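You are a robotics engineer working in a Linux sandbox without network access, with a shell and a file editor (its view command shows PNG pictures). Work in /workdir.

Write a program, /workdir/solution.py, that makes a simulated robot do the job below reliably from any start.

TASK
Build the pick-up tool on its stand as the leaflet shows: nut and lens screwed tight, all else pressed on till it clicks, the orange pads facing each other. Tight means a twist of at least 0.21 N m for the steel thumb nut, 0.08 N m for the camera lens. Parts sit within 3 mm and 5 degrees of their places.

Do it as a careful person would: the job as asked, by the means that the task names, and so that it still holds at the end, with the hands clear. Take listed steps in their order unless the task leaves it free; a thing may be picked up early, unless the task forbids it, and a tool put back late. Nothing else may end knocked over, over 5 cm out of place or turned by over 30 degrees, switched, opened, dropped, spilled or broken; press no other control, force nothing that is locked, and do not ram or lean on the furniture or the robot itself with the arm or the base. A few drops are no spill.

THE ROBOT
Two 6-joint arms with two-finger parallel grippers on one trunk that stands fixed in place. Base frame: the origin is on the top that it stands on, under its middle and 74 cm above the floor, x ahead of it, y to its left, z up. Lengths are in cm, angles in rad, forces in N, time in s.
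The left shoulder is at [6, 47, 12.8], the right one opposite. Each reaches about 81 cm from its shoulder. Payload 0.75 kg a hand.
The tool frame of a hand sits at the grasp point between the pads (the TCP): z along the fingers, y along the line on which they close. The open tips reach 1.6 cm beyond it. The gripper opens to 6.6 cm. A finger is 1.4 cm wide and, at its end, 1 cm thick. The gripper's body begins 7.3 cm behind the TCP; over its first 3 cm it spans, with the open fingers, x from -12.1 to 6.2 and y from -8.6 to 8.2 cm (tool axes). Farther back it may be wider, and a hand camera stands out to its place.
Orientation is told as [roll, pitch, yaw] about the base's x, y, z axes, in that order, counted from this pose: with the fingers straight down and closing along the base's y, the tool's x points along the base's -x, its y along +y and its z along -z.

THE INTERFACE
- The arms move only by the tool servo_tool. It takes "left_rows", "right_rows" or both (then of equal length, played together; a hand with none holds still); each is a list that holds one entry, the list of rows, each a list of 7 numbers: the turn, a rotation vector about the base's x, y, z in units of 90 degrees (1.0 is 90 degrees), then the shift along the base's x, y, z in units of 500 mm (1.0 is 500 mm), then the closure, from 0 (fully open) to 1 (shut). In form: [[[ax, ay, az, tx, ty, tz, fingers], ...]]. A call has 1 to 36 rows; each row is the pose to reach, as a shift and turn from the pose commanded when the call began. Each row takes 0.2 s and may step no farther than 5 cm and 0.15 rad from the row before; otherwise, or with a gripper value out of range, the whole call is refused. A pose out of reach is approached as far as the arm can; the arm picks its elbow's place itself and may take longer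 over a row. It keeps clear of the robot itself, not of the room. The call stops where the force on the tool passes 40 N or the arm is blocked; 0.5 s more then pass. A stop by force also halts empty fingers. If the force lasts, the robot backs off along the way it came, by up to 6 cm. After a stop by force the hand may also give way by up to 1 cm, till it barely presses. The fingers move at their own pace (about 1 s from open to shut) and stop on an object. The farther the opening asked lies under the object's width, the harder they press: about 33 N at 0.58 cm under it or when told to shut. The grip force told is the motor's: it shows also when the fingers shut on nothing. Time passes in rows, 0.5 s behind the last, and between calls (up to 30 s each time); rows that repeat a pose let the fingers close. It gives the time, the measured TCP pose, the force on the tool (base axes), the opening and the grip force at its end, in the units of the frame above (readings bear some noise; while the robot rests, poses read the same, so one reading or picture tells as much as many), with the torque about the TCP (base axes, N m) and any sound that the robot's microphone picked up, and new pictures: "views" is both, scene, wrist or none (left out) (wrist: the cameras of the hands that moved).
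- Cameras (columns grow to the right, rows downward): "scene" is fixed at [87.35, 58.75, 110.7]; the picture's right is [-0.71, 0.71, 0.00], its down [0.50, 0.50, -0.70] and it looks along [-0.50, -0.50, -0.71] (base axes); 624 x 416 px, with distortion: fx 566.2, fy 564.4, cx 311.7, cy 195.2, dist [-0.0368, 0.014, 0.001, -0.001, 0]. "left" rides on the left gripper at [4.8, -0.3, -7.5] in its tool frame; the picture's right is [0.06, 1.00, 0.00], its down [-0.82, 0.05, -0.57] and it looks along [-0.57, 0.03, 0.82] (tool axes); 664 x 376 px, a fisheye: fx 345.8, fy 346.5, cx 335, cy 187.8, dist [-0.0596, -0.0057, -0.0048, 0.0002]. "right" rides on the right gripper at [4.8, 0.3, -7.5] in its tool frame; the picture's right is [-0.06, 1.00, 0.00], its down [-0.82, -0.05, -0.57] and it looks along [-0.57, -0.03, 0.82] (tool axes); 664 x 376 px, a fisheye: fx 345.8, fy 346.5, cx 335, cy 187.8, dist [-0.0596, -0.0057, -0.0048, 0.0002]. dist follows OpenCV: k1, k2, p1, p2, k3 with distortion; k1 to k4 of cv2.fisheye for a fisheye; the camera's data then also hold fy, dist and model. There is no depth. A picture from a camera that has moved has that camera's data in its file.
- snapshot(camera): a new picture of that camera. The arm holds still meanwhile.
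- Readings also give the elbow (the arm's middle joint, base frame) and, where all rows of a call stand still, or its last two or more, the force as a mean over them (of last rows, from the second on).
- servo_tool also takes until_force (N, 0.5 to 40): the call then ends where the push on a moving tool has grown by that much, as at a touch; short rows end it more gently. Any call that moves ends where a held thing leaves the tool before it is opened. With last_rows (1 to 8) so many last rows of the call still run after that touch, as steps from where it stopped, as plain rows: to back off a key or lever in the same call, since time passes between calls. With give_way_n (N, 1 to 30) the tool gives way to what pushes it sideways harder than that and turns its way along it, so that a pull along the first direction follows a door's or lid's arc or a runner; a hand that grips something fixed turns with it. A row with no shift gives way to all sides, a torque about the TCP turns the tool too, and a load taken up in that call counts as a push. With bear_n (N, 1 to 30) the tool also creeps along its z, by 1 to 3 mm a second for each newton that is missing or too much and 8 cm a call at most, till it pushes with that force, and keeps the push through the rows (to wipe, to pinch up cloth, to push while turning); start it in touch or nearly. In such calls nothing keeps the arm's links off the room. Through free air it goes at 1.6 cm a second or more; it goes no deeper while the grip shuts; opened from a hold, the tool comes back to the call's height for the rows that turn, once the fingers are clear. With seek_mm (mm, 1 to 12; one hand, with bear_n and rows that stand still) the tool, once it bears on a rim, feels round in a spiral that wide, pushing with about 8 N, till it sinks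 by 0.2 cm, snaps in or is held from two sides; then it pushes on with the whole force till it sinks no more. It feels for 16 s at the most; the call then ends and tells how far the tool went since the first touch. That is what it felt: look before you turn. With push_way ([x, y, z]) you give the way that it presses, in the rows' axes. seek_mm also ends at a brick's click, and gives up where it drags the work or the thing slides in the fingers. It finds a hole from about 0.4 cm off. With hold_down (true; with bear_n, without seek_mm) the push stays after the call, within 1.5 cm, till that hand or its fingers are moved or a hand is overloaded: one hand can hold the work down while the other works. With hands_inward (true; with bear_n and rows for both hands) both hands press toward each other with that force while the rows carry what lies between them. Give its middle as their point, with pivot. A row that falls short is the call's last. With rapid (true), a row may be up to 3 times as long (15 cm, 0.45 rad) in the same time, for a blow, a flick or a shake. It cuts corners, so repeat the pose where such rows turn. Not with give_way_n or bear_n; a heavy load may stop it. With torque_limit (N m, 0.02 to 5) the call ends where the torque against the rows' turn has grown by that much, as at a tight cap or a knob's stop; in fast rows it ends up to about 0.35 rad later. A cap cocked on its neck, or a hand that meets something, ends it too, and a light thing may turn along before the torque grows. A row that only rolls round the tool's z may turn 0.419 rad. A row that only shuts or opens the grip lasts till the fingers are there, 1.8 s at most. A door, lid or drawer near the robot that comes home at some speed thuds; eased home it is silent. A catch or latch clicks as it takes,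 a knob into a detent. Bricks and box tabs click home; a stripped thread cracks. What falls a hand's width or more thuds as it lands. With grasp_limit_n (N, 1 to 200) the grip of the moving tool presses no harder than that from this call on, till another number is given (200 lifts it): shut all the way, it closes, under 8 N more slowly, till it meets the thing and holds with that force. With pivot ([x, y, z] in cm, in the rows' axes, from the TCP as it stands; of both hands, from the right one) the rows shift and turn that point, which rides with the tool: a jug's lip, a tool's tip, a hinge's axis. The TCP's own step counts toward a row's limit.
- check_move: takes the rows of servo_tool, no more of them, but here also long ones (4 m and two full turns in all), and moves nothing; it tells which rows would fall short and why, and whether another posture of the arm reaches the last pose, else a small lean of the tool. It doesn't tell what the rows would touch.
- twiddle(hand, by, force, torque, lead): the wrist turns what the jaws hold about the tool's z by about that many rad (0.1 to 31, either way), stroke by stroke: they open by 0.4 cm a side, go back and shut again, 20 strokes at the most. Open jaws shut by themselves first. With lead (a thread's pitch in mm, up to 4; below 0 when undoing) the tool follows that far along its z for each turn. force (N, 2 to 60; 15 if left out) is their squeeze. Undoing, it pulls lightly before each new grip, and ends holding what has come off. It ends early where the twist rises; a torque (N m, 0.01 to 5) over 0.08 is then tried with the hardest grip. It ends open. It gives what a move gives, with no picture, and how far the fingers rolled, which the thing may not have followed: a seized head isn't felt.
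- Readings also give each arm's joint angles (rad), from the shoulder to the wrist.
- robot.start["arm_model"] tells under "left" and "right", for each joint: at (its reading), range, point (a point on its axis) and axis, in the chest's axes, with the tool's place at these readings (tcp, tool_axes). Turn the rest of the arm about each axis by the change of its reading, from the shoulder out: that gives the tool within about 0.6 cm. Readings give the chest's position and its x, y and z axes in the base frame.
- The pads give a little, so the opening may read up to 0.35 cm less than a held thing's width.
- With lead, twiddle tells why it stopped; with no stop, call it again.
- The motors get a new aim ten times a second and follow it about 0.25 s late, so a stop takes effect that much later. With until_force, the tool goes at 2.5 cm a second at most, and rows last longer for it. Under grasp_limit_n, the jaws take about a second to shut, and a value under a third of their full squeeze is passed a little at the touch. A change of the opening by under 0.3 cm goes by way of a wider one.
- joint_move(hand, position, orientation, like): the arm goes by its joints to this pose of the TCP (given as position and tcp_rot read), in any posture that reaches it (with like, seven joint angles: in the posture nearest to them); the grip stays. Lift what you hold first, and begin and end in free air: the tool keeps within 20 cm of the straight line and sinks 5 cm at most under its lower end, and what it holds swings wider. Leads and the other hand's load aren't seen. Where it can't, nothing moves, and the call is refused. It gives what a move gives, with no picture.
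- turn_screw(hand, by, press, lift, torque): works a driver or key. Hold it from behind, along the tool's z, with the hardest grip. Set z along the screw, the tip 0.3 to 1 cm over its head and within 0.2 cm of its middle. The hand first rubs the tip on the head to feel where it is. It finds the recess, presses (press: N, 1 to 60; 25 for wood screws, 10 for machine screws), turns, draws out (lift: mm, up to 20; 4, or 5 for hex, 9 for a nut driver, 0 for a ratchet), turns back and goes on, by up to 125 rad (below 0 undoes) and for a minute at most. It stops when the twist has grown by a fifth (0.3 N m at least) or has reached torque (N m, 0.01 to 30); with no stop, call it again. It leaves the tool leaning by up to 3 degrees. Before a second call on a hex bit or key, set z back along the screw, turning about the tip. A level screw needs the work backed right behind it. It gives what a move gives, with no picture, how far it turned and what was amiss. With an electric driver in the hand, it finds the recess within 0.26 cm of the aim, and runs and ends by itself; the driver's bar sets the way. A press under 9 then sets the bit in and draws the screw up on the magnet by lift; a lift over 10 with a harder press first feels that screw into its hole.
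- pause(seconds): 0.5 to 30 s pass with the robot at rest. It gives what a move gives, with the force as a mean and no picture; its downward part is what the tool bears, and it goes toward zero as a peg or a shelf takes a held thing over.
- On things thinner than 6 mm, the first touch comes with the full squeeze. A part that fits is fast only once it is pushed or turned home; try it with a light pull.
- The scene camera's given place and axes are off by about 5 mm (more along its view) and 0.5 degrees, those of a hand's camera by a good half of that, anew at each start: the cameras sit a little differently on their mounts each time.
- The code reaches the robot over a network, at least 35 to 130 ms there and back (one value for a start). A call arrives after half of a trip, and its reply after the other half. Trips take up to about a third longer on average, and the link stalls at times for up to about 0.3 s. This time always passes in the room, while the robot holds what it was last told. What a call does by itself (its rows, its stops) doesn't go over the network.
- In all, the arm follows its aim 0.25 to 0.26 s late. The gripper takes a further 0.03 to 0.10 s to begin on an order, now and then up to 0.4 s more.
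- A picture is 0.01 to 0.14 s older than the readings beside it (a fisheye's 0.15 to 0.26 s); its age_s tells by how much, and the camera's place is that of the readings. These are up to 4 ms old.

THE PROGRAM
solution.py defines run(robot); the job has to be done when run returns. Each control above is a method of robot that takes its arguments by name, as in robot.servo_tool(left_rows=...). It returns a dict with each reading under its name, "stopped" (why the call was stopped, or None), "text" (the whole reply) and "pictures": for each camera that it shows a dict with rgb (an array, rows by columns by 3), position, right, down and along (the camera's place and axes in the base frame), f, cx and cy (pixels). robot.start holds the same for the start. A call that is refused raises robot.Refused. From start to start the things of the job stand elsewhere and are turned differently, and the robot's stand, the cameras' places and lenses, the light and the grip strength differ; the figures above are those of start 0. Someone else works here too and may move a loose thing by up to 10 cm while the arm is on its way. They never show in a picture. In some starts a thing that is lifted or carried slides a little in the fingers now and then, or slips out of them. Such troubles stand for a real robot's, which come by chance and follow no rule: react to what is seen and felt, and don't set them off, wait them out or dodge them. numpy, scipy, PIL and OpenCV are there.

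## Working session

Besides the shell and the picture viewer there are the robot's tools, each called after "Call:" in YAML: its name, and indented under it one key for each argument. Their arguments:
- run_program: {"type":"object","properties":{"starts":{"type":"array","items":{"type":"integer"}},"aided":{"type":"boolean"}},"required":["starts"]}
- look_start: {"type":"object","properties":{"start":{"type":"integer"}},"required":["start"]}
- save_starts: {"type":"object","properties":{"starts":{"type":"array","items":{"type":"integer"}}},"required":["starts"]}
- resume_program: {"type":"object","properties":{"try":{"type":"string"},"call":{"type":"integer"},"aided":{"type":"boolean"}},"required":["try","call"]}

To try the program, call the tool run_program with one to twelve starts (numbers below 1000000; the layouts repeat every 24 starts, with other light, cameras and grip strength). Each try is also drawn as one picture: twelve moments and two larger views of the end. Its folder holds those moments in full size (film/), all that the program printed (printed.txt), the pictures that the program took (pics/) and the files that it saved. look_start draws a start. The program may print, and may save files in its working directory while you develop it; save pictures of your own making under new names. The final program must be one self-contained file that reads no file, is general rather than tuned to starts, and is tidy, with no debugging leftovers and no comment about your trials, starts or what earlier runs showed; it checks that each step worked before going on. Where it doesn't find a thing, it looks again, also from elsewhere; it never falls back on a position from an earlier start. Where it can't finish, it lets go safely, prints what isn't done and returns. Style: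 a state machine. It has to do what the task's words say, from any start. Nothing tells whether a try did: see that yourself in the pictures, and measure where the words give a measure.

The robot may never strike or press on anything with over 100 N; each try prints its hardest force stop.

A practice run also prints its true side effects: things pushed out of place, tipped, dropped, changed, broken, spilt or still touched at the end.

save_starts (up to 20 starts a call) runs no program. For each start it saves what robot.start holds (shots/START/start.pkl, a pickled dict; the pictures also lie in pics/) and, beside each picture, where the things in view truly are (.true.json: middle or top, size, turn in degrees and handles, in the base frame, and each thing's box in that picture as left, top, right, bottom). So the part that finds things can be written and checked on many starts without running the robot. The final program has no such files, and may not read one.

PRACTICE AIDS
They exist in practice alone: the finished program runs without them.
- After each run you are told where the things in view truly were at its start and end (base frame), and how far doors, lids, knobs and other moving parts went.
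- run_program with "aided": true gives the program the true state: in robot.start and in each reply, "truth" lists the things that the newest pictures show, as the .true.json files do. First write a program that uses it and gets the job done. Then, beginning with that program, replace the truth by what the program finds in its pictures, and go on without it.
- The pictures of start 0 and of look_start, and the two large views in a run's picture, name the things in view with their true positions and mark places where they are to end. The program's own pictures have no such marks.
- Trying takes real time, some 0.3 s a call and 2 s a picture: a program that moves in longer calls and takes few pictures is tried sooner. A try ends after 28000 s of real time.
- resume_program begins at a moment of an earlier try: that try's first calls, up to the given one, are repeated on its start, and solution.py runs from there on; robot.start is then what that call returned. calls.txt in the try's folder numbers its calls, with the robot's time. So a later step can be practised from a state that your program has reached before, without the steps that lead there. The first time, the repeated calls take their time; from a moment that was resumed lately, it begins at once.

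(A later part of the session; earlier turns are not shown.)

```bash
cd /workdir && cat src/h_plan.py src/i_world.py
```

```text
# ----------------------------------------------------------------------------------------
# Room for the hand, reach, routes and the choice of grips
# ----------------------------------------------------------------------------------------

JOINT_LOW = np.array([-2.95, -1.75, 0.25, -2.9, 0.2, -2.9])
JOINT_HIGH = np.array([2.95, 1.18, 2.86, 2.9, 2.14, 2.9])
ROUND = np.arange(24) * 15 * DEG
HALVES, QUARTERS = ROUND[::12], ROUND[::6]

# How a part is gripped (height of the fingertips on it, yaws of the hand), the turns that leave it looking
# the same, and how far above its seat it first meets its counterpart.
Handling = namedtuple("Handling", "tips yaws turns entry")
HANDLING = {
    "plate": Handling(1.05, ROUND, [0.0], 3.7),
    "nut": Handling(0.6, ROUND, ROUND, 1.25),
    "blue coupling": Handling(0.9, ROUND, ROUND, 0.9),
    "red coupling": Handling(0.9, ROUND, ROUND, 0.9),
    "vacuum block": Handling(1.0, HALVES, HALVES, 0.6),
    "gripper body": Handling(1.8, HALVES, HALVES, 0.6),
    "camera": Handling(2.2, QUARTERS, QUARTERS, 0.6),
    "lens": Handling(0.85, ROUND, ROUND, 0.55),
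    "cup": Handling(0.5, ROUND, ROUND, 0.7),
    "finger": Handling(2.2, HALVES, [0.0], 0.8),
    "ring light": Handling(0.25, ROUND, ROUND, 1.5),
    "diffuser": Handling(0.25, ROUND, ROUND, 0.7),
}
LYING_GRIPS = {"finger": 3.55, "blue coupling": 1.8, "red coupling": 1.8, "cup": 1.4, "gripper body": 3.2, "camera": 3.5}


def downward(x, y, z, yaw, lean=0.0):
    """A tool pose with the camera looking along the yaw; a positive lean swings the fingers back toward it."""
    return pose((x, y, z), turn(Z * yaw) @ turn(Y * lean) @ DOWN)


def raised(p, height):
    return flat(0, 0, height) @ p


def above(tool, height):
    """The hand lifted, and drawn back if it leans so that its camera would lose sight of what is below."""
    return pose(height * (Z - tool[:3, 2] * (1, 1, 0) * (tool[2, 0] < 0))) @ tool


def top_of(shape, at):
    return at[2, 3] - shape.lowest(-at[:3, :3])


def span(shape, grip):
    """Where the two pads of a hand meet a shape, along the line on which they close."""
    pad = apply(grip, [(x, 0, z) for x in np.linspace(-0.6, 0.6, 5) for z in np.linspace(-0.6, TIP - 0.05, 12)])
    eyes = apply(grip, [(0, -200, 0), (0, 200, 0)])
    return [side * 200 * (1 - shape.cast(eye, pad - eye)[0].min()) for side, eye in zip((-1, 1), eyes)]


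def grips(part, lean):
    """The hand's poses, in the part's frame, that take it as it stands or lies; each with the width held."""
    how, axis = HANDLING[part.kind], part.at[:3, 2]
    yaws = how.yaws + yaw_of(part.at) if abs(axis[2]) > 0.9 else HALVES + np.arctan2(axis[1], axis[0])
    height = how.tips + 0.7 if axis[2] > 0.9 else LYING_GRIPS.get(part.kind, how.tips + 0.7)
    floor = part.at[2, 3] + part.shape.lowest(part.at[:3, :3])
    for yaw in yaws:
        tool = downward(*apply(part.at, (0, 0, height)), yaw, lean) @ flat(0, 0, 0.7 - TIP)
        tool = raised(tool, max(0, floor + 0.15 - apply(tool, jaw_points(2))[:, 2].min()))
        low, high = span(part.shape, inverse(part.at) @ tool)
        if 0.5 < high - low < FULL_OPENING - 0.6:
            yield inverse(part.at) @ tool @ flat(0, (low + high) / 2), high - low


@cache
def jaw_points(opening):
    points = []
    for z in (TIP, 0.9, 0.0, -1.2, -2.4, -3.6, -4.8, -6.0):
        up = TIP - z
        thickness = max(1.0, 0.3 + 0.33 * up) if z > -3.6 else 3.4
        xs = np.linspace(min(-0.7, -0.1 - 0.17 * up), 0.9 + (0.24 if z > -3.6 else 0.32) * up, 4)
        points += [(x, side * (opening / 2 + y), z) for x in xs for y in np.linspace(0, thickness, 3) for side in (-1, 1)]
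    return np.array(points)


BODY_POINTS = np.array([(x, y, z) for z in (-7.3, -11.0) for x in np.linspace(-12.1, 6.2, 9) for y in (-3.0, 0.0, 3.0)]
                       + [(x, y, z) for z in (-7.3, -11.0) for x in (-3.0, 0.0, 3.0) for y in (-8.6, -6.0, 6.0, 8.6)]
                       + [(x, y, z) for z in (-15, -20) for x in (-3.5, 3.5) for y in (-3.5, 3.5)])


class Obstacles:
    """The things that a hand must keep off, and the surroundings that it should."""

    def __init__(self, things, surroundings):
        self.solids, self.surroundings = [thing.footprint() for thing in things], surroundings

    def room(self, points, stretch=1):
        """The least distance between the points and the things."""
        least = 9.0
        middle = (points.min(0) + points.max(0))[:2] / 2
        radius = np.linalg.norm(points[:, :2] - middle, axis=1).max()
        lowest = points[:, 2].min()
        for shape, at in self.solids:
            if np.hypot(*(at[:2, 3] - middle)) < radius + shape.radius + 4 and lowest < at[2, 3] + shape.high[2] + 4:
                least = min(least, shape.distance(apply(inverse(at), points), stretch).min())
        return least


def strain(arm, tool):
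    """A cost for the joints' nearness to their ends; infinite beyond them."""
    q = arm.joints(tool)
    margin = np.minimum(q - JOINT_LOW, JOINT_HIGH - q)
    if margin.min() < 0:
        return np.inf
    margin[2] = min(q[2] - JOINT_LOW[2], 5 * (JOINT_HIGH[2] - q[2]))
    return np.maximum(0, 1 - margin / (0.3, 0.1, 0.8, 0.3, 0.15, 0.8)) ** 2 @ (1, 1, 4, 1, 1, 1)


def hand_cost(arm, tool, opening, obstacles):
    """A cost for a pose of the hand among the obstacles; infinite where it cannot be."""
    cost = strain(arm, tool)
    body, jaws = apply(tool, BODY_POINTS), apply(tool, jaw_points(round(opening, 1)))
    if cost == np.inf or body[:, 2].min() < 0.3 or jaws[:, 2].min() < -0.1:
        return np.inf
    jaw_room, body_room = obstacles.room(jaws, 3), min(obstacles.room(body), body[:, 2].min())
    if jaw_room < 0.05 or body_room < 0.3:
        return np.inf
    body_room = min(body_room, obstacles.surroundings.room(body))
    return cost + 6 * max(0, 1 - jaw_room / 0.9) ** 2 + 8 * max(0, 1 - body_room / 4) ** 2


def within_reach(arm, tool):
    """The pose, drawn toward the shoulder if the arm would be stretched there."""
    wrist = tool[:3, 3] - tool[:3, 2] * HAND - arm.shoulder
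    allowed = np.sqrt(max(58.8 ** 2 - wrist[2] ** 2, 1.0))
    return flat(*wrist[:2] * min(0, allowed / np.hypot(*wrist[:2]) - 1)) @ tool


def routes(arm, goal, obstacles):
    """Paths of joint readings that take the hand and what it holds over the things to a pose, the best first."""
    points = np.vstack([jaw_points(round(arm.opening, 1))[::5], BODY_POINTS])
    if arm.held:
        points = np.vstack([points, apply(arm.held.at, arm.held.shape.hull)])

    def clearance(q):
        placed = apply(arm.tool_at(q), points)
        return min(obstacles.room(placed), obstacles.surroundings.room(placed), placed[:, 2].min())

    ends = [arm.tool, goal]
    at_ends = [clearance(arm.joints(end)) for end in ends]

    def want(q):
        """How much nearer to the things a pose is than it should be, so far from the route's ends."""
        away = [np.linalg.norm((arm.tool_at(q) - end)[:2, 3]) for end in ends]
        return min(2.5, *(np.array(at_ends) + 0.4 * np.array(away))) - clearance(q)

    narrow = []
    for detour in (None, (26, 20), (24, 36)):
        for height in (0, 10, 14, 18, 22, 27):
            stops = [raised(end, max(0, height - end[2, 3])) for end in ends]
            if detour:
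                middle = arm.tool_at((arm.q + arm.joints(goal)) / 2)
                stops.insert(1, pose((detour[0], detour[1] * arm.sign, max(height, 10)), middle[:3, :3]))
            stops = [within_reach(arm, stop) for stop in stops]
            across = arm.paced(arm.joints(stops[0]), [arm.joints(stop) for stop in stops[1:]], 0.8)
            path = arm.line(stops[0], 3.0) + across + arm.line(goal, 3.0, stops[-1])
            wanting = max(want(q) for q in path)
            if wanting < 0.2:
                yield path
            elif wanting < 2 and min(map(clearance, path)) > min(0.5, *at_ends) - 0.1:
                narrow.append((wanting + 0.2 * len(narrow), path))
    yield from (path for _, path in sorted(narrow, key=lambda entry: entry[0]))
# ----------------------------------------------------------------------------------------
# What stands where
# ----------------------------------------------------------------------------------------

STOCK = {kind: 1 for kind in [*HANDLING, "stand", "rest"]} | {"cup": 2, "finger": 2}
Shot = namedtuple("Shot", "arm q view")


class Surroundings:
    """Where the bench should show and does not, something is taken to rise from it like a leaning board."""

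    CELLS = np.dstack(np.meshgrid(np.arange(-40.0, 90), np.arange(-80.0, 80), 0.0))
    SLOPE, TOP = 1.8, 28.0

    def __init__(self, shots=(), things=()):
        seen, bench = np.zeros((2, *self.CELLS.shape[:2]), bool)
        for arm, q, view in shots:
            pixels = arm.lens.project(apply(inverse(arm.tool_at(q) @ arm.mount), self.CELLS))
            plain = np.linalg.norm(tint(cv2.GaussianBlur(view.image, (0, 0), 1.5)) * (0.35, 1, 1), axis=2) < 0.13
            plain = sample(plain * view.clear, pixels, cv2.INTER_NEAREST)
            bench |= cv2.morphologyEx(plain, cv2.MORPH_OPEN, np.ones((3, 3))) > 0
            seen |= cv2.erode(sample(view.clear, pixels, cv2.INTER_NEAREST), np.ones((5, 5))) > 0
        for shape, at in (thing.footprint() for thing in things):
            bench |= shape.distance(apply(inverse(at), self.CELLS.reshape(-1, 3))).reshape(bench.shape) < 1.2
        nearest = tuple(distance_transform_edt(~(seen | bench), return_distances=False, return_indices=True))
        risen = cv2.morphologyEx((seen & ~bench)[nearest].astype(np.uint8), cv2.MORPH_OPEN, np.ones((7, 7)))
        outside, inside = (np.minimum(cv2.distanceTransform(part, cv2.DIST_L2, 5), 99) for part in (1 - risen, risen))
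        self.inland, self.bench = outside - inside, bench

    def room(self, points):
        inland = sample(self.inland, points[:, :2] - self.CELLS[0, 0, :2])
        return np.maximum(inland + points[:, 2] / self.SLOPE, points[:, 2] - self.TOP).min()


class World:
    def __init__(self, robot):
        self.robot, self.belief = robot, Belief()
        self.arms = [Arm(robot, side, self.belief) for side in ("left", "right")]
        self.fixtures = [Thing("pole", flat(0, 0))] + [Thing("arm base", flat(*arm.shoulder[:2])) for arm in self.arms]
        self.things, self.surroundings = [], Surroundings()

    def all_of(self, kind):
        return [thing for thing in self.things if thing.kind == kind]

    def missing(self):
        return [kind for kind, count in STOCK.items() if len(self.all_of(kind)) < count]

    def add(self, kind, at, doubt):
        thing = Thing(kind, at)
        self.things.append(thing)
        self.belief.reset(thing, doubt)
        return thing

    def drop(self, thing):
        self.things.remove(thing)
        self.belief.forget(thing)

    def discover(self, arm, view):
        """Notes each upright thing that a view shows, as one seen before or as a new one."""
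        scan = Scan(view, arm.tool @ arm.mount, self.surroundings)
        sightings = scan.sightings(STOCK)
        for merit, kind, at in sorted(sightings, key=lambda s: (not self.all_of(s[1]), STOCK[s[1]], -s[0])):
            seen_at = inverse(scan.camera) @ at
            fits = [(*self.compare(arm, thing, seen_at), thing) for thing in self.all_of(kind)]
            surprise, start, thing = min(fits, key=lambda entry: entry[0], default=(np.inf, seen_at, None))
            if surprise > 20:
                at, start = arm.tool @ arm.mount @ seen_at, seen_at
                eye = (arm.tool @ arm.mount)[:3, 3]
                foot = eye + (at[:3, 3] - eye) * eye[2] / (eye[2] - at[2, 3])
                thing = self.add(kind, flat(*foot[:2], 0, yaw_of(at)), spread([0.1, 0.1, 20], [4, 4, 0.02 + 0.4 * (kind == "finger")]))
            guess, jacobians = arm.sight(thing)
            fit = Fit(view, thing.shape, guess, self.belief.doubt(jacobians) + model_doubt(thing.shape, guess), on_table=True, start=start)
            thing.evidence += merit - 1.05
            if fit.support > GOOD_FIT - 0.1:
                take_in(arm, thing, fit)

    def compare(self, arm, thing, seen_at):
        """How surprising it would be that a sighting is of this thing, and the sighting turned as the thing is."""
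        guess, jacobians = arm.sight(thing)
        angle = yaw_of(inverse(seen_at) @ guess)
        seen_at = seen_at @ flat(0, 0, 0, angle - wrap(angle, 2 * np.pi / symmetry(thing.kind)))
        miss = twist_between(guess, seen_at)
        ray = inverse(guess)[:3, 3]
        doubt = self.belief.doubt(jacobians) + spread(12, 0.15) + block_diag(np.zeros((3, 3)), np.outer(ray, ray) * 0.03 ** 2)
        return miss @ np.linalg.solve(doubt, miss), seen_at

    def prune(self):
        """Keeps the things that were seen well, and of each kind no more than there are."""
        kept = []
        for thing in sorted(self.things, key=lambda thing: -thing.evidence):
            if (thing.evidence < 0.25 or sum(other.kind == thing.kind for other in kept) >= STOCK[thing.kind]
                    or any(overlap(thing.shape, thing.at, other.shape, other.at) for other in kept + self.fixtures)):
                self.drop(thing)
            else:
                kept.append(thing)

    def scan(self, shot, but=None):
        """A scan of a picture in which the known things are accounted for."""
        arm, q, view = shot
        scan = Scan(view, arm.tool_at(q) @ arm.mount, self.surroundings)
        for thing in self.things:
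            if thing is not but and thing.holder in (None, arm):
                scan.explain(thing.shape, arm.tool_at(q) @ thing.at if thing.holder else thing.at)
        return scan

    def obstacles(self, but=None, more=()):
        standing = [thing for thing in self.things if thing.holder is None and thing is not but]
        return Obstacles([*self.fixtures, *standing, *more], self.surroundings)

    def vacant(self, kind, at):
        """Whether a thing of this kind is missing, and no other stands in this place."""
        return kind in self.missing() and not any(overlap(SHAPES[kind], at, other.shape, other.at)
                                                  for other in self.things + self.fixtures if other.holder is None)

    def sightings(self, shots, least):
        """What the pictures show of the missing things, however they lie; the clearest first."""
        found = [sighting for shot in shots for sighting in self.scan(shot).sightings(self.missing(), False, least)]
        return sorted(found, key=lambda sighting: -sighting[0])

    def observe(self, arm, loose=()):
        """Takes a picture and refines the belief on the things near by."""
        view = arm.look()
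        seen = [(thing, arm.sight(thing)[0]) for thing in self.things if thing.holder in (None, arm)]
        seen = [(thing, np.linalg.norm(at[:3, 3])) for thing, at in seen
                if in_view(view, thing.shape, at) > (0.05 if thing.holder or thing.kind == "plate" else 0.3)]
        for thing, distance in sorted(seen, key=lambda s: (s[0].holder is None, -s[0].shape.radius)):
            if distance < 36:
                near = [other for other, _ in seen if other.holder or not thing.holder and gap(other, thing) < 6]
                thing.support = track(arm, view, thing, near, looseness(thing) if thing.holder or thing in loose else None)
        return Shot(arm, arm.q, view)

    def merit(self, shot, thing):
        """How well a picture bears out that a thing stands where it is believed to."""
        return self.scan(shot, thing).weigh(thing.shape, thing.at, resting_doubt(thing.at, 0.5, 1, 0.08, 0.08))[0]
```

```bash
cd /workdir && cat src/g_find.py; cat dev/wrap.py dev/dbg.py dev/quiet.py dev/load.py
```

```text
# ----------------------------------------------------------------------------------------
# Finding things: painting the models and comparing them with a picture
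# ----------------------------------------------------------------------------------------


def tint(rgb):
    """Colours as their difference from the bench's, with hue counting for more than brightness."""
    def parts(c):
        total = c.sum(-1, keepdims=True) + 30
        return np.concatenate([0.4 * np.log(total), c @ np.array([[3, -1.5], [0, 3], [-3, -1.5]], c.dtype) / total], -1)
    difference = (parts(rgb) - parts(TABLE_COLOUR)).astype(np.float32)
    return difference / np.sqrt(1 + (difference ** 2).sum(-1, keepdims=True) / 0.8)


FACE_TINTS = tint(FACE_COLOURS)
HINT, SURE = 0.92, 1.1


def paint(shape, at, camera, rays):
    """How far off each of the camera's rays meets the shape, and the tint that it has there."""
    seen_at = inverse(camera) @ at
    reach, piece, face = shape.cast(inverse(seen_at)[:3, 3], rays.reshape(-1, 3) @ seen_at[:3, :3])
    tints = FACE_TINTS[shape.material[piece], 1 * (np.abs(at[2, face]) > 0.7)]
    return reach.reshape(rays.shape[:-1]), tints.reshape(rays.shape)


def symmetry(kind):
    """In how many turns about its axis a thing looks the same."""
    return len(HANDLING[kind].turns) if kind in HANDLING else 1 + (kind == "rest")


@cache
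def resting_poses(kind):
    """The ways in which a thing can lie on the bench, turned every way that looks different; upright first."""
    shape, turns = SHAPES[kind], symmetry(kind)
    middle = shape.middle
    lying = [np.eye(3)] + [turn(X * np.pi)] * (kind in HANDLING)
    for k in (0, 1)[:(kind in HANDLING) + (kind in HANDLING and turns <= 2)]:
        points = np.vstack([np.c_[a[:, k], b[:, 2]] for a in (shape.lows, shape.highs) for b in (shape.lows, shape.highs)])
        hull = cv2.approxPolyDP(cv2.convexHull((points - middle[[k, 2]]).astype(np.float32)), 0.04, True)[:, 0]
        for a, b in zip(hull, np.roll(hull, 1, 0)):
            along = unit(b - a)
            down = np.zeros(3)
            down[[k, 2]] = unit(a - along * (a @ along))
            steady = min(-a @ along, b @ along) > 0.08 * (a @ down[[k, 2]])
            if steady and abs(down[2]) < 0.9 and (turns == 1 or down[k] > 0):
                lying.append(Rotation.align_vectors([-Z], [down])[0].as_matrix())
    poses = []
    for rotation in lying:
        centre = rotation @ middle
        base = pose((-centre[0], -centre[1], -shape.lowest(rotation)), rotation)
        poses.append([flat(0, 0, 0, yaw) @ base for yaw in ROUND[:24 // turns if abs(rotation[2, 2]) > 0.9 else 24]])
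    return poses


def overlap(shape, at, other, there):
    """Whether two things would stand in each other's place."""
    return any(a.distance(apply(inverse(p) @ q, [b.middle]))[0] < 0.3 * b.girth
               for a, p, b, q in ((shape, at, other, there), (other, there, shape, at)))


class Scan:
    """A view, and what of it the things that are known account for."""

    SIDE = 20

    def __init__(self, view, camera, surroundings):
        self.view, self.camera, self.surroundings = view, camera, surroundings
        self.tints = tint(view.image)
        self.backdrop = np.zeros_like(self.tints)
        self.depth = np.full(view.clear.shape, np.inf)
        self.known, self.blurred = [], {}

    def explain(self, shape, at):
        lens = self.view.lens
        points = apply(inverse(self.camera) @ at, shape.hull)
        pixels = lens.project(points[unit(points)[:, 2] > 0.3])
        if len(pixels):
            low, high = np.maximum(pixels.min(0) - 3, 0).astype(int), np.maximum(pixels.max(0) + 3, 0).astype(int)
            window = np.s_[low[1]:high[1], low[0]:high[0]]
            reach, tints = paint(shape, at, self.camera, lens.grid_rays[window])
            self.backdrop[window] = np.where((reach < self.depth[window])[..., None], tints, self.backdrop[window])
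            self.depth[window] = np.minimum(self.depth[window], reach)
        self.known.append((shape, at))
        self.blurred = {}

    def layers(self, pitch):
        """The picture and the backdrop, as blurred as samples so many pixels apart need them."""
        level = round(2 * np.log2(max(pitch, 1)))
        if level not in self.blurred:
            clear = self.view.clear[..., None].astype(np.float32)
            blur = 0.7 * 2 ** (level / 2)
            self.blurred[level] = [cv2.GaussianBlur(layer * clear, (0, 0), width) for layer, width in
                                   ((self.tints, np.sqrt(blur ** 2 - 0.4)), (self.backdrop, np.hypot(blur, 0.6)))]
        return self.blurred[level]

    def blobs(self):
        """Pixels where something stands out from the backdrop on all sides, each with its rough radius."""
        energy = np.clip(np.linalg.norm(np.subtract(*self.layers(1)), axis=2) / 0.3 - 0.3, 0, 1)
        layers = np.dstack([energy, self.view.clear.astype(np.float32)])
        for level in range(1, 6):
            layers = cv2.pyrDown(layers)
            smooth = cv2.GaussianBlur(layers, (0, 0), 2.2, borderType=cv2.BORDER_CONSTANT)
            energy = (smooth[..., 0] + 0.02) / (smooth[..., 1] + 0.05)
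            xx, xy, yy = (cv2.Sobel(energy, -1, 2 - k, k) / 4 for k in range(3))
            response = (-(xx + yy) / 2 - np.hypot((xx - yy) / 2, xy)) * (smooth[..., 1] > 0.5)
            for row, column in np.argwhere((response >= cv2.dilate(response, np.ones((5, 5)))) & (response > 0.015)):
                yield np.array([column, row]) * 2.0 ** level, 3.3 * 2 ** level

    def place(self, pixel, height):
        """Where a thing stands whose middle, so high above its foot, is seen at a pixel."""
        eye, ray = self.camera[:3, 3], self.camera[:3, :3] @ self.view.lens.rays(pixel)
        spot = eye + ray * (height - eye[2]) / min(ray[2], -1e-3)
        floor = max([0] + [40 - shape.cast(apply(inverse(at), (*spot[:2], 40)), -at[2:3, :3])[0][0] for shape, at in self.known
                           if shape.high[2] < 9])
        return np.r_[(eye + ray * (floor + height - eye[2]) / min(ray[2], -1e-3))[:2], floor]

    def match(self, shape, poses, reach=0):
        """Of some poses about one spot, slid over the picture: the best likeness (1 at most), its pose, the slide."""
        lens, back = self.view.lens, inverse(self.camera)
        pixels = lens.project(np.vstack([apply(back @ at, shape.corners) for at in poses]))
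        middle, size = (pixels.max(0) + pixels.min(0)) / 2, np.ptp(pixels, axis=0)
        pitch = max(np.sqrt(size.prod()) / self.SIDE, 0.7)
        counts = np.minimum(size / pitch / 2 + 4, 40).astype(int)
        wide = middle + pitch * np.dstack(np.meshgrid(*(np.arange(-n - reach, n + reach + 1) for n in counts)))
        grid = wide[reach:len(wide) - reach, reach:wide.shape[1] - reach]
        seen, backdrop = (sample(layer, wide) for layer in self.layers(pitch))
        clear = sample(self.view.clear, wide, cv2.INTER_NEAREST).astype(np.float32)[..., None]
        rays, excess = lens.rays(grid), (seen - backdrop) * clear
        hidden = sample(np.minimum(self.depth, 1e3).astype(np.float32), grid, cv2.INTER_NEAREST)

        def dot(a, b):
            return np.einsum("ijk,ijk->ij", a, b)[..., None]

        picture = np.dstack([excess, backdrop * clear, dot(excess, backdrop), dot(backdrop, backdrop) * clear, dot(excess, excess), clear,
                             clear * np.clip(2 - dot(excess, excess) / 0.04, 0, 1)])
        picture = sliding_window_view(picture.transpose(2, 0, 1).copy(), grid.shape[:2], (1, 2)).reshape(11, -1, grid[..., 0].size)
        best = (0.0, poses[0], np.zeros(2))
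        for at in poses:
            depth, tints = paint(shape, at, self.camera, rays)
            solid = (depth < hidden + 0.5).astype(np.float32)
            cover = cv2.GaussianBlur(solid, (0, 0), 0.8).ravel()
            colour = cv2.GaussianBlur(tints * solid[..., None], (0, 0), 0.8).reshape(-1, 3).T
            around = cv2.dilate(solid, cv2.getStructuringElement(cv2.MORPH_ELLIPSE, (7, 7))).ravel()
            agreement = sum(picture[k] @ colour[k] for k in range(3)) - picture[6] @ cover
            expected = (picture[9] @ (colour ** 2).sum(0) + picture[7] @ cover ** 2
                        - 2 * sum(picture[3 + k] @ (colour[k] * cover) for k in range(3)))
            shown = picture[9] @ around / (around.sum() + 1e-6)
            border = around * (cover < 0.02)
            clean = picture[10] @ border / (picture[9] @ border + 0.05 * border.sum() + 1e-6)
            likeness = (2 * agreement / (expected + picture[8] @ around + 1e-3)
                        * np.clip(2.5 * shown - 0.9, 0, 1) * np.minimum(0.5 + 0.7 * clean, 1))
            k = likeness.argmax()
            if likeness[k] > best[0]:
                best = (likeness[k], at, (np.array(divmod(k, 2 * reach + 1)[::-1]) - reach) * pitch)
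        return best

    def settle(self, shape, poses, pixel, reach):
        """The best likeness, and its pose, of a thing that rests in one of these ways near a pixel."""
        spot = self.place(pixel, apply(poses[0], shape.middle)[2])
        likeness, at, slide = self.match(shape, [pose(spot) @ p for p in poses], reach)
        return likeness, pose(-spot) @ at, pixel + slide

    def candidates(self, kinds, upright=True):
        """Likeness, kind and pose for all that the blobs might be, the likeliest first."""
        found = []
        for pixel, radius in self.blobs():
            ray = self.camera[:3, :3] @ self.view.lens.rays(pixel)
            inland = self.surroundings.room(self.place(pixel, 1.5)[None])
            for kind in (kind for kind in kinds if ray[2] < -0.55 and inland > -SHAPES[kind].radius):
                shape = SHAPES[kind]
                size = shape.girth * self.view.lens.focal[0] * -ray[2] / max(self.camera[2, 3] - shape.middle[2], 3)
                for poses in resting_poses(kind)[:1 if upright else None] if 0.5 < size / radius < 1.7 else ():
                    likeness, at, centre = self.settle(shape, poses[::3], pixel, 5)
                    for step in (15 * DEG, 5 * DEG)[:1 + (len(poses) > 1)]:
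                        if likeness > 0.45:
                            turns = [flat(0, 0, 0, k * step) @ at for k in (0, -1, 1)[:len(poses)]]
                            likeness, at, centre = self.settle(shape, turns, centre, 2)
                    if likeness > 0.55:
                        found.append((likeness, kind, pose(self.place(centre, apply(at, shape.middle)[2])) @ at))
        return sorted(found, key=lambda entry: -entry[0])

    def weigh(self, shape, at, doubt):
        """How well a thing near this pose accounts for the picture's colours and edges, and its refined pose."""
        hiders = [(other, inverse(self.camera) @ there) for other, there in self.known
                  if np.linalg.norm((there - at)[:2, 3]) < other.radius + shape.radius + 6]
        best = (0.0, at)
        for search in (0, 12):
            fit = Fit(self.view, shape, inverse(self.camera) @ best[1], doubt, search, hiders, at[2, 3] < 2.5)
            refined = self.camera @ fit.seen_at
            best = max(best, (self.match(shape, [refined])[0] + 0.5 * fit.support, refined), key=lambda entry: entry[0])
            if not 0.9 < best[0] < 1.2 or shape.girth < 2:
                break
        return best

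    def sightings(self, kinds, upright=True, least=SURE):
        """Merit, kind and pose of the things that the picture shows, the clearest first."""
        weighed = []
        for likeness, kind, at in self.candidates(kinds, upright):
            shape = SHAPES[kind]
            if likeness > least - 0.38 and not any(merit > likeness + 0.35 and overlap(shape, at, SHAPES[other], there)
                                           for merit, other, there in weighed):
                middle = pose(apply(at, shape.middle))
                for angle in {"finger": QUARTERS, "plate": HALVES, "stand": HALVES}.get(kind, [0]):
                    turned = middle @ flat(0, 0, 0, angle) @ inverse(middle) @ at
                    merit, refined = self.weigh(shape, turned, resting_doubt(turned, 1.5, 8, 0.5, 0.6))
                    weighed.append((merit, kind, refined))
        kept = []
        for merit, kind, at in sorted(weighed, key=lambda entry: -entry[0]):
            if merit > least and not any(overlap(SHAPES[kind], at, SHAPES[other], there) for _, other, there in kept):
                kept.append((merit, kind, at))
        return kept
import pickle, time, sys, traceback
np.set_printoptions(precision=2,suppress=True,linewidth=170)
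class Logged:
    def __init__(s,robot,n=0):
        s.Refused=robot.Refused; s._r=robot; s.start=robot.start; s.n=n; s.f=open('calls.pkl','wb'); s.truth={}; s.last=robot.start; s._rec('start',{},robot.start); s.t0=time.time()
    def _rec(s,name,kw,r):
        pickle.dump((s.n,name,kw,r),s.f); s.f.flush()
        if r.get('truth') and r.get('pictures'): s.truth=r['truth']
    def __getattr__(s,name):
        def call(**kw):
            s.n+=1
            r=getattr(s._r,name)(**kw); s._rec(name,kw,r)
            if 'left_position' in r: s.last=r
            return r
        return call
def notes(r): return ' | '.join(l for l in r['text'].split('\n') if not l.startswith(('t:','left_','right_','chest','left joints allow','right joints allow')))
KIND={'adapter plate':'plate','steel thumb nut':'nut','red air coupling':'red coupling','blue air coupling':'blue coupling','black camera':'camera','camera lens':'lens','ring light':'ring light','white diffuser':'diffuser','gripper body':'gripper body','vacuum block':'vacuum block','gripper finger':'finger','suction cup':'cup','finger rest':'rest'}
def true_pose(t):
    return flat(t['centre'][0],t['centre'][1],t['foot_top_z'][0],t['yaw']*DEG)@flat(-0.15*(t['name']=='gripper finger'),0)
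def truth_list(tr):
    if isinstance(tr,dict): tr=tr.get('things') or [t for v in tr.values() if isinstance(v,list) for t in v]
    return [t for t in tr if t['name'] in KIND]
def register():
    import types
    m=types.ModuleType('<run_path>'); m.__dict__.update(globals()); sys.modules['<run_path>']=m
def load_state(run,n):
    import glob
    register(); return pickle.load(open(glob.glob(f'/workdir/runs/{run}*/state{n}.pkl')[0],'rb'))
import os,glob,functools
cv2.setNumThreads(1)
R=None; _print=print
def log(*a): _print(f'[{R.n} {R.last["t"]:.0f}s]',*a,flush=True)
def hy(T): return f"{yaw_of(T@pose((0,0,0),DOWN))/DEG:.0f}/{np.degrees(np.arcsin(np.clip(T[2,0],-1,1))):.0f}"
def desc(p): return f"{p.part.kind} {p.part.at[:2,3].round()} {p.arm.side[0]} c{p.cost:.1f} w{p.width:.2f} {hy(p.part.at@p.grip)}>{hy(p.seat.at()@p.grip)}"+('' if p.seat.base else f' MOVE to {p.seat.place[:3,3]} up{p.seat.place[2,2]:.1f}')
def rel(seat,at):
    d=inverse(seat.at())@at; return np.r_[d[:3,3]*10,np.degrees([np.arctan2(d[0,2],d[2,2]),np.arctan2(d[1,2],d[2,2]),yaw_of(d)])].round(1)
def hook(cls,name):
    def deco(after):
        f=getattr(cls,name)
        @functools.wraps(f)
        def g(s,*a,**k):
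            r=f(s,*a,**k); after(r,s,*a,**k); return r
        setattr(cls,name,g)
    return deco
_obs=World.observe
def observe(s,a,loose=()):
    was=a.held.at if a.held else None
    for t in s.things: t.support=None
    r=_obs(s,a,loose)
    log(' see',' '.join(f'{t.kind[:4]}:{t.support*100:.0f}' for t in s.things if t.support is not None), f'SLID {(a.held.at-was)[:3,3]*10} {twist_between(was,a.held.at)[:3]/DEG}' if a.held and np.linalg.norm((a.held.at-was)[:3,3])>.15 else '')
    return r
World.observe=observe
@hook(World,'merit')
def _(r,s,shot,t): log(' merit',t.kind,round(r,2))
@hook(World,'prune')
def _(r,s): log('SURVEY missing',s.missing())
@hook(World,'sightings')
def _(r,s,shots,least): log(' sightings',least,' '.join(f"{k[:4]}{m:.2f}({at[0,3]:.0f},{at[1,3]:.0f},{at[2,3]:.1f},t{np.degrees(np.arccos(at[2,2])):.0f})" for m,k,at in r[:6]))
@hook(Cell,'lower')
def _(r,s,a,seat,h,*k,aside=(0,0)):
    if h<HANDLING[a.held.kind].entry+.9: log(f' lower {h:.2f}',np.round(np.array(aside)@seat.at()[:2,:2]*10,1) if np.any(aside) else '',rel(seat,a.tool@a.held.at),'lag',((a.aim-a.q-a.sag)*1e3).round().astype(int))
@hook(Cell,'press')
def _(r,s,a,seat,*k,**kw): log(' press',r,rel(seat,a.tool@a.held.at))
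@hook(Cell,'stroke')
def _(r,s,a,part,angle,rows,sq,tw): log(f' stroke {r[0]:.2f}/{angle:.2f} {r[1]} sq{sq} tw{tw}',((a.tool-part.at)[:3,3]*10).round(1))
@hook(Cell,'stroke_range')
def _(r,s,a,part): log(' range',np.round(r,2),'at',round(a.q[5],2))
@hook(Arm,'reset_aim')
def _(r,s): log(' reset_aim')
@hook(Job,'check')
def _(r,s):
    p=s.plan; tr=[t for t in truth_list(R.truth or []) if KIND[t['name']]==p.part.kind]
    t=min(tr,key=lambda t:np.hypot(*(p.part.at[:2,3]-t['centre'][:2])),default=None)
    log('CHECK',p.part.kind,r.name,rel(p.seat,p.part.at),'' if t is None else f"true {t['centre'][:2]} z{t['foot_top_z'][0]} yaw{t['yaw']} tilt{t['tilt']}")
_choose=Job.choose
def choose(s):
    register(); r=s.cell.robot
    for o in s.cell.arms+[s.cell]: o.robot=None
    pickle.dump(s,open(f'state{R.nread}.pkl','wb'))
    for o in s.cell.arms+[s.cell]: o.robot=r
    n=R.nread; t0=time.time(); st=_choose(s); log(f'== state{n} real {time.time()-R.t0:.0f}s',desc(s.plan) if st is State.PICK else st.name,f'({time.time()-t0:.0f}s)'); return st
Job.choose=choose
def run(robot):
    global R
    R=Logged(robot); R.nread=0; rec=R._rec
    def _rec(name,kw,r):
        rec(name,kw,r)
        if 'left_position' in r:
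            R.nread=R.n; R.last=r
            if r.get('heard') or r['stopped'] or 'out of reach' in r['text']: log('  !',r.get('heard') or '',(r['stopped'] or notes(r)[:160]*(not r.get('heard'))).replace('; the commanded pose is now the measured one',''))
    R._rec=_rec
    if robot.start['t']>0:
        run_,n=open('/workdir/dev/resume.txt').read().split(); job=load_state(run_,int(n)); c=job.cell; R.n=R.nread=int(n)
        for o in c.arms+[c]: o.robot=R
        for t in c.things+c.fixtures: t.shape=SHAPES[t.kind]
        for a in c.arms: a.take(robot.start)
        for a in c.arms:
            if np.abs(a.aim-a.q).max()>.045: a.sag=np.array([0,-.02,.005,0,-.015,0]); a.lead=np.zeros(6); a.reset_aim(); a.hold(2); a.free=True
        job.run(State.CHOOSE)
    else: Job(R).run()
    log('END real',round(time.time()-R.t0))
def print(*a):
    log(*a)
_out=open('log.txt','w')
def log(*a):
    s=' '.join(map(str,(f'[{R.n} {R.last["t"]:.0f}s]',*a))); _out.write(s+'\n'); _out.flush()
    if str(a[0]).startswith(('Trouble','Not','No ','The ','END')): _print(s)
import sys,glob,pickle,json,time
sys.path.insert(0,'/workdir'); sys.path.insert(0,'/workdir/dev')
from mont import mont
ORDER=[l.strip() for l in open('/workdir/src/ORDER') if l.strip()]
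for _f in ORDER: exec(compile(open('/workdir/src/'+_f).read(),'/workdir/src/'+_f,'exec'))
np.set_printoptions(precision=2,suppress=True,linewidth=170)
def read_pose(r,h): return pose(r[h+'_position'],Rotation.from_euler('xyz',r[h+'_tcp_rot']).as_matrix()@DOWN)
def cam_pose(p):
    u,_,v=np.linalg.svd(np.array([p['right'],p['down'],p['along']],float).T); return pose(p['position'],u@v)
def nominal_mount(h):
    s=1 if h=='right' else -1
    u,_,v=np.linalg.svd(np.array([[-.06*s,.998,0],[-.817,-.049*s,-.575],[-.574,-.034*s,.818]]).T); return pose((4.75,.29*s,-7.55),u@v)
_L={}
def mkview(r,h):
    p=r['pictures'][h]; k=(p['f'],p['cx'])
    if k not in _L: _L[k]=Lens(p)
    v=View(p,_L[k],nominal_mount(h),r[h+'_gripper_width']); v.read=read_pose(r,h); v.cam=v.read@nominal_mount(h); v.h=h; v.r=r; v.rgb=p['rgb']; return v
def old_views(runs=('005_start2','006_start2')):
    out={}
    for run in runs:
        for i,e in enumerate(pickle.load(open(f'/workdir/runs/{run}/log.pkl','rb'))):
            for h in ['left','right']:
                if h in e['r'].get('pictures',{}): out[f'{run[:3]}.{i}{h[0]}']=mkview(e['r'],h)
    return out
def draw(v,items,size=None,zoom=2,centre=None,on_table=False):
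    """items: (shape, seen_at[, colour]); size: crop around first item"""
    pts=[(Outline(v,it[0],it[1]).pixels,it[2] if len(it)>2 else (0,0,255)) for it in items]
    im=np.ascontiguousarray(v.rgb[...,::-1]); o=np.zeros(2); wh=np.array([664,376])*zoom
    if size:
        P=pts[0][0] if len(pts[0][0]) else np.array([[330.,180]]); c=(P.min(0)+P.max(0))/2; wh=np.array(size if np.ndim(size) else (size,size)); zoom=min(wh/(P.max(0)-P.min(0)+24)); o=c-wh/2/zoom
    im=cv2.warpAffine(im,np.array([[1/zoom,0,o[0]],[0,1/zoom,o[1]]]),tuple(int(k) for k in wh),flags=cv2.INTER_CUBIC|cv2.WARP_INVERSE_MAP)
    for P,c in pts:
        for u in (P-o)*zoom: cv2.circle(im,(int(u[0]*16),int(u[1]*16)),16,c,-1,cv2.LINE_AA,4)
    return np.ascontiguousarray(im[::-1,::-1])
def rectify(v,seen_at,z,xr,yr,res=0.02):
    xs,ys=np.meshgrid(np.arange(xr[0],xr[1],res),np.arange(yr[1],yr[0],-res))
    uv=v.lens.project(apply(seen_at,np.dstack([xs,ys,0*xs+z]))).astype(np.float32)
    im=cv2.remap(np.ascontiguousarray(v.rgb[...,::-1]),uv,None,cv2.INTER_CUBIC)
    for x in range(int(xr[0]),int(xr[1])+1):
        for y in range(int(yr[0]),int(yr[1])+1):
            cv2.drawMarker(im,(int(round((x-xr[0])/res)),int(round((yr[1]-y)/res))),(0,0,255) if x%5==0 and y%5==0 else (0,200,0),cv2.MARKER_CROSS,7)
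    return im
SH={'left':np.array([6,47,12.8]),'right':np.array([6,-47,12.8])}
def calls(run):
    f=open(glob.glob(f'/workdir/runs/{run}'+('' if 'start' in run else '*')+'/calls.pkl')[0],'rb'); out=[]
    while True:
        try: out.append(pickle.load(f))
        except Exception: return out
def notes(r): return ' | '.join(l for l in r['text'].split('\n') if not l.startswith(('t:','left_','right_','chest','left joints allow','right joints allow')))
exec(open('/workdir/dev/wrap.py').read())
np.set_printoptions(precision=2,suppress=True,linewidth=170)
class Fake:
    def __init__(s,start): s.start=start
def truth_of(start):
    th={}
    for c in ['scene','left','right']:
        for t in json.load(open(f'/workdir/shots/{start%24}/pics/000_{c}.true.json'))['things']: th[(t['name'],tuple(t['centre']))]=t
    return [t for t in th.values() if t['name'] in KIND]
def replay(run):
    """yields (n, arm, view) for each snapshot, keeping the arms' readings up to date"""
    C=calls(run); B=Belief(); arms={h:Arm(Fake(C[0][3]),h,B) for h in SH}
    def gen():
        for n,name,kw,r in C[1:]:
            if 'left_position' in r:
                for a in arms.values(): a.take(r)
            if name=='snapshot' and kw['camera'] in arms:
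                a=arms[kw['camera']]; p=r['pictures'][a.side]; v=View(p,a.lens,a.mount,a.opening); v.rgb=p['rgb']; v.h=a.side; yield n,a,v
    return B,arms,gen()
def job_of(run,n=None):
    import types
    m=types.ModuleType('<run_path>'); m.__dict__.update(globals()); sys.modules['<run_path>']=m
    fs=sorted(glob.glob(f'/workdir/runs/{run}'+('' if 'start' in run else '*')+'/state*.pkl'),key=lambda f:int(f.split('state')[-1][:-4]))
    f=[f for f in fs if n is None or int(f.split('state')[-1][:-4])<=n] or fs[:1]
    j=pickle.load(open(f[-1],'rb'))
    for t in j.cell.things+j.cell.fixtures: t.shape=SHAPES[t.kind]
    return j
def shot_of(W,C,n):
    _,name,kw,r=C[n]; a=W.arms[kw['camera']=='right']; last=[c[3] for c in C[:n] if 'left_position' in c[3]][-1]; a.take(last)
    v=View(r['pictures'][a.side],a.lens,a.mount,a.opening); v.rgb=r['pictures'][a.side]['rgb']; return Shot(a,a.q,v)
```

```bash
cd /workdir && cat dev/y1.py; echo -----; cat dev/x4.py | head -120; ls runs | tail -30
```

```text
ALL=list(STEPS)
STEPS[:]=[s for s in STEPS if s.kind in ('plate','nut','gripper body','camera')]
def wrench(a,f,point): return a.joint_twists(pose(point))[3:].T@np.array(f,float)/100/(a.STIFFNESS*(1.8,1,1,1.8,1,1.8))
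def tr(a,*kinds):
    a.look(); z=[(KIND[t['name']][:9],t['centre'],t['yaw'],t['tilt'],t['foot_top_z'][0]) for t in truth_list(R.truth) if KIND[t['name']] in kinds]; log('   truth',z); return z
class Rig:
    def __init__(s,a): s.a=a; s.rest=a.aim.copy(); s.z0=a.tool[:3,3].copy(); s.T=a.tool
    def step(s,tag,f,quiet=False):
        a=s.a; a.ramp(s.rest+wrench(a,f,s.z0),2,1); h=a.reply.get('heard') or ''
        if h or not quiet: log(' ',tag,h.upper(),'pos',((a.tool[:3,3]-s.z0)*10).round(1),'F',a.reply[a.side+'_wrist_force'],'T',a.reply[a.side+'_torque'])
        return h
    def sweep(s,name,d,Fs):
        for F in Fs:
            h=s.step(f'{name}{F}',d*F,F!=Fs[-1])
            if h: return h
        return ''
    def reseat(s):
        a=s.a
        for F in (5,8,11,14,17,20,24,28,32):
            if a.tool[2,3]-s.z0[2]>.25: break
            s.step(f'lift{F}',Z*F,True)
        log('  lifted',F,((a.tool[:3,3]-s.z0)*10).round(1))
        h=s.sweep('repush',-Z,(0,4,8,12,16,20)); s.step('rest',Z*0,True); return h
def experiment(job):
    c=job.cell
    if len(job.done)<4: return State.END
    rng=np.random.default_rng(int(abs(c.arms[0].q[0])*1e6))
    for kind in ('camera','gripper body'):
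        part=c.all_of(kind)[0]; obs=c.obstacles()
        a,g,w=min(((a,g,w) for a in c.arms for g,w in grips(part,0.0)),key=lambda e:hand_cost(e[0],part.at@e[1],e[2]+1.2,obs)); T=part.at@g
        a.set_jaws(w+1.2); c.travel(a,raised(T,6)); c.observe(a)
        for S in (200,10,200):
            a.glide(raised(part.at@g,3),.6); c.observe(a); a.glide(part.at@g,.2); a.grip(0,grasp_limit_n=S); h=a.reply.get('heard') or ''
            log('GRIP',kind,S,h.upper(),a.opening,'q',a.q,'rel',rel(Seat(None,T),a.tool)); r=Rig(a)
            if h: r.reseat()
            tests=[('x+',T[:3,0],(2,4,6)),('x-',-T[:3,0],(2,4,6)),('y+',T[:3,1],(2,4,6)),('y-',-T[:3,1],(2,4,6)),('up',Z,(3,6,9,12,15,18,21,25))]
            for k in rng.permutation(5)[:5 if S>20 else 3]:
                if tests[k][0]=='up' and S<20: continue
                if r.sweep(*tests[k]): r.step('rest',Z*0,True); r.reseat()
                else: r.step('rest',Z*0,True)
            a.grip(w+1.2); a.free=False
            if a.reply.get('heard'): log('open',a.reply['heard'])
        a.glide(raised(a.tool,6),.7)
    st=ALL[10]; base=c.all_of(st.base)[0]
    plans=list(filter(None,(c.plan_mounting(p,base,st.place) for p in c.all_of('finger'))))
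    if not plans: return State.END
    p=min(plans,key=lambda p:p.cost); c.pick(p,1.0); a=p.arm; c.bring(a,p.seat)
    for S in (8,200,8,200,8,200):
        k=a.clicks; ok=c.enter(a,p.seat,.1); log('FINGER',S,'in',ok,a.clicks-k)
        if not ok: break
        a.grip(0,grasp_limit_n=S); a.hold(3); log('  squeeze',a.reply[a.side+'_grasp_force']); r=Rig(a)
        if a.clicks==k: r.sweep('press',-Z,(3,6,9,12))
        r.step('rest',Z*0,True); a.grip(0,grasp_limit_n=200)
        r.sweep('pull',Z,(3,6,9,12,15,18,21,25)); a.free=False; c.lower(a,p.seat,.5); z=tr(a,'gripper body','finger')
        if z and [t for t in z if t[0].startswith('gripper b')][0][-1]>5.15:
            r.sweep('repush',-Z,(0,4,8,12,16,20)); tr(a,'gripper body','finger'); break
        c.lower(a,p.seat,2.1,.4); c.observe(a); c.lower(a,p.seat,1.15)
    return State.END
Job.finish=experiment
-----
import json,glob
class DevCell(Cell):
    def get(s,kind,k=0): return [t for t in s.things if t.kind==kind][k]
    def observe(s,a,loose=()):
        was=a.held.at if a.held else None
        m=Cell.observe(s,a,loose)
        print('  see',s.robot.n,' '.join(f'{t.kind[:4]}:{v:.2f}' for t,v in m.items()), f'SLID {(a.held.at-was)[:3,3]*10} {twist_between(was,a.held.at)[:3]/DEG}' if a.held and np.linalg.norm((a.held.at-was)[:3,3])>.1 else '')
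        return m
    def truth(s,kind): print('    truth',[(t['name'],t['centre'],t['yaw'],t['tilt'],t['foot_top_z']) for t in truth_list(s.robot.truth) if KIND[t['name']]==kind])
    def rep(s,tag,a,seat):
        d=inverse(seat)@a.tool@a.held.at
        print(f'  {tag} #{s.robot.n} t={a.reply["t"]}',np.r_[d[:3,3]*10,np.degrees([np.arctan2(d[0,2],d[2,2]),np.arctan2(d[1,2],d[2,2]),yaw_of(d)])].round(1),'F',a.force,'lag',((a.aim-a.q)*1e3).round().astype(int),'w',a.opening,notes(a.reply))
    def dump(s):
        register(); r=s.robot
        for o in s.arms+[s]: o.robot=None
        pickle.dump(s,open(f'state{r.n}.pkl','wb')); print('== saved at call',r.n,'time',round(time.time()-r.t0))
        for o in s.arms+[s]: o.robot=r
    def revive(s,robot):
        for o in s.arms+[s]: o.robot=robot
        for t in s.things+s.fixtures: t.shape=SHAPES[t.kind]
        for a in s.arms: a.take(robot.start)
        for a in s.arms:
            if np.abs(a.aim-a.q).max()>.045:
                print('resync',a.side,a.aim-a.q); a.sag=np.array([0,-.02,.005,0,-.015,0]); a.lead=np.zeros(6); a.reset_aim(); a.hold(2); a.free=True
        return s
def try_part(c,part,base,place,forces=(5,10,15,20,25)):
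    t0=time.time(); plans=c.plans(part,base.at@place); bad=[]
    for p in plans:
        if any(b is p.grip for b in bad): continue
        if c.allowed(p.arm,part.at@p.grip): break
        bad.append(p.grip)
    a=p.arm; print('refused',len(bad))
    print('PART',part.kind,part.at[:2,3],a.side,'cost',round(p.cost,2),'yaw',round(yaw_of(part.at@p.grip@pose((0,0,0),DOWN))/DEG),round(yaw_of(base.at@place@flat(0,0,0,p.turn)@p.grip@pose((0,0,0),DOWN))/DEG),'lean',round(np.degrees(np.arccos(-p.grip[2,2]))),'plan time',round(time.time()-t0,1))
    c.pick(part,p); print('  width',a.opening)
    seat=lambda: base.at@place@flat(0,0,0,p.turn)
    c.bring(a,seat); c.rep('over',a,seat()); c.dump()
    a.glide(seat()@inverse(part.at),.12); c.rep('down',a,seat())
    if c.miss(a,seat())[2]>HANDLING[part.kind].entry-.15:
        a.hold(3,bear_n=8,seek_mm=4); c.rep('seek',a,seat())
        a.free=False; a.glide(seat()@inverse(part.at),.12); c.rep('down',a,seat())
    base_aim=a.aim
    for F in forces if 'snap' not in a.reply['text'] else ():
        ok=a.ramp(base_aim+a.load(F,seat()[:3,3]),3,1); c.rep(f'push{F}',a,seat())
        if 'snap' in a.reply['text'] or not ok: break
    a.ramp(base_aim,2,1); a.free=False
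    c.release(a); c.observe(a,[part]); c.truth(part.kind)
    d=inverse(seat())@part.at; print('  seated at',d[:3,3]*10,turn_vector(d[:3,:3])/DEG); c.dump()
class Dev: pass
023_start2
024_start2
025_start2
026_start2
027_start2
028_start2
029_start2
030_start2
031_start2
032_start2
033_start2
034_start2
035_start0
035_start13
035_start3
035_start4
035_start8
035_start9
036_start0
036_start4
037_start0
038_start0
038_start1
038_start5
038_start7
039_start0
039_start1
039_start10
039_start12
039_start5
```

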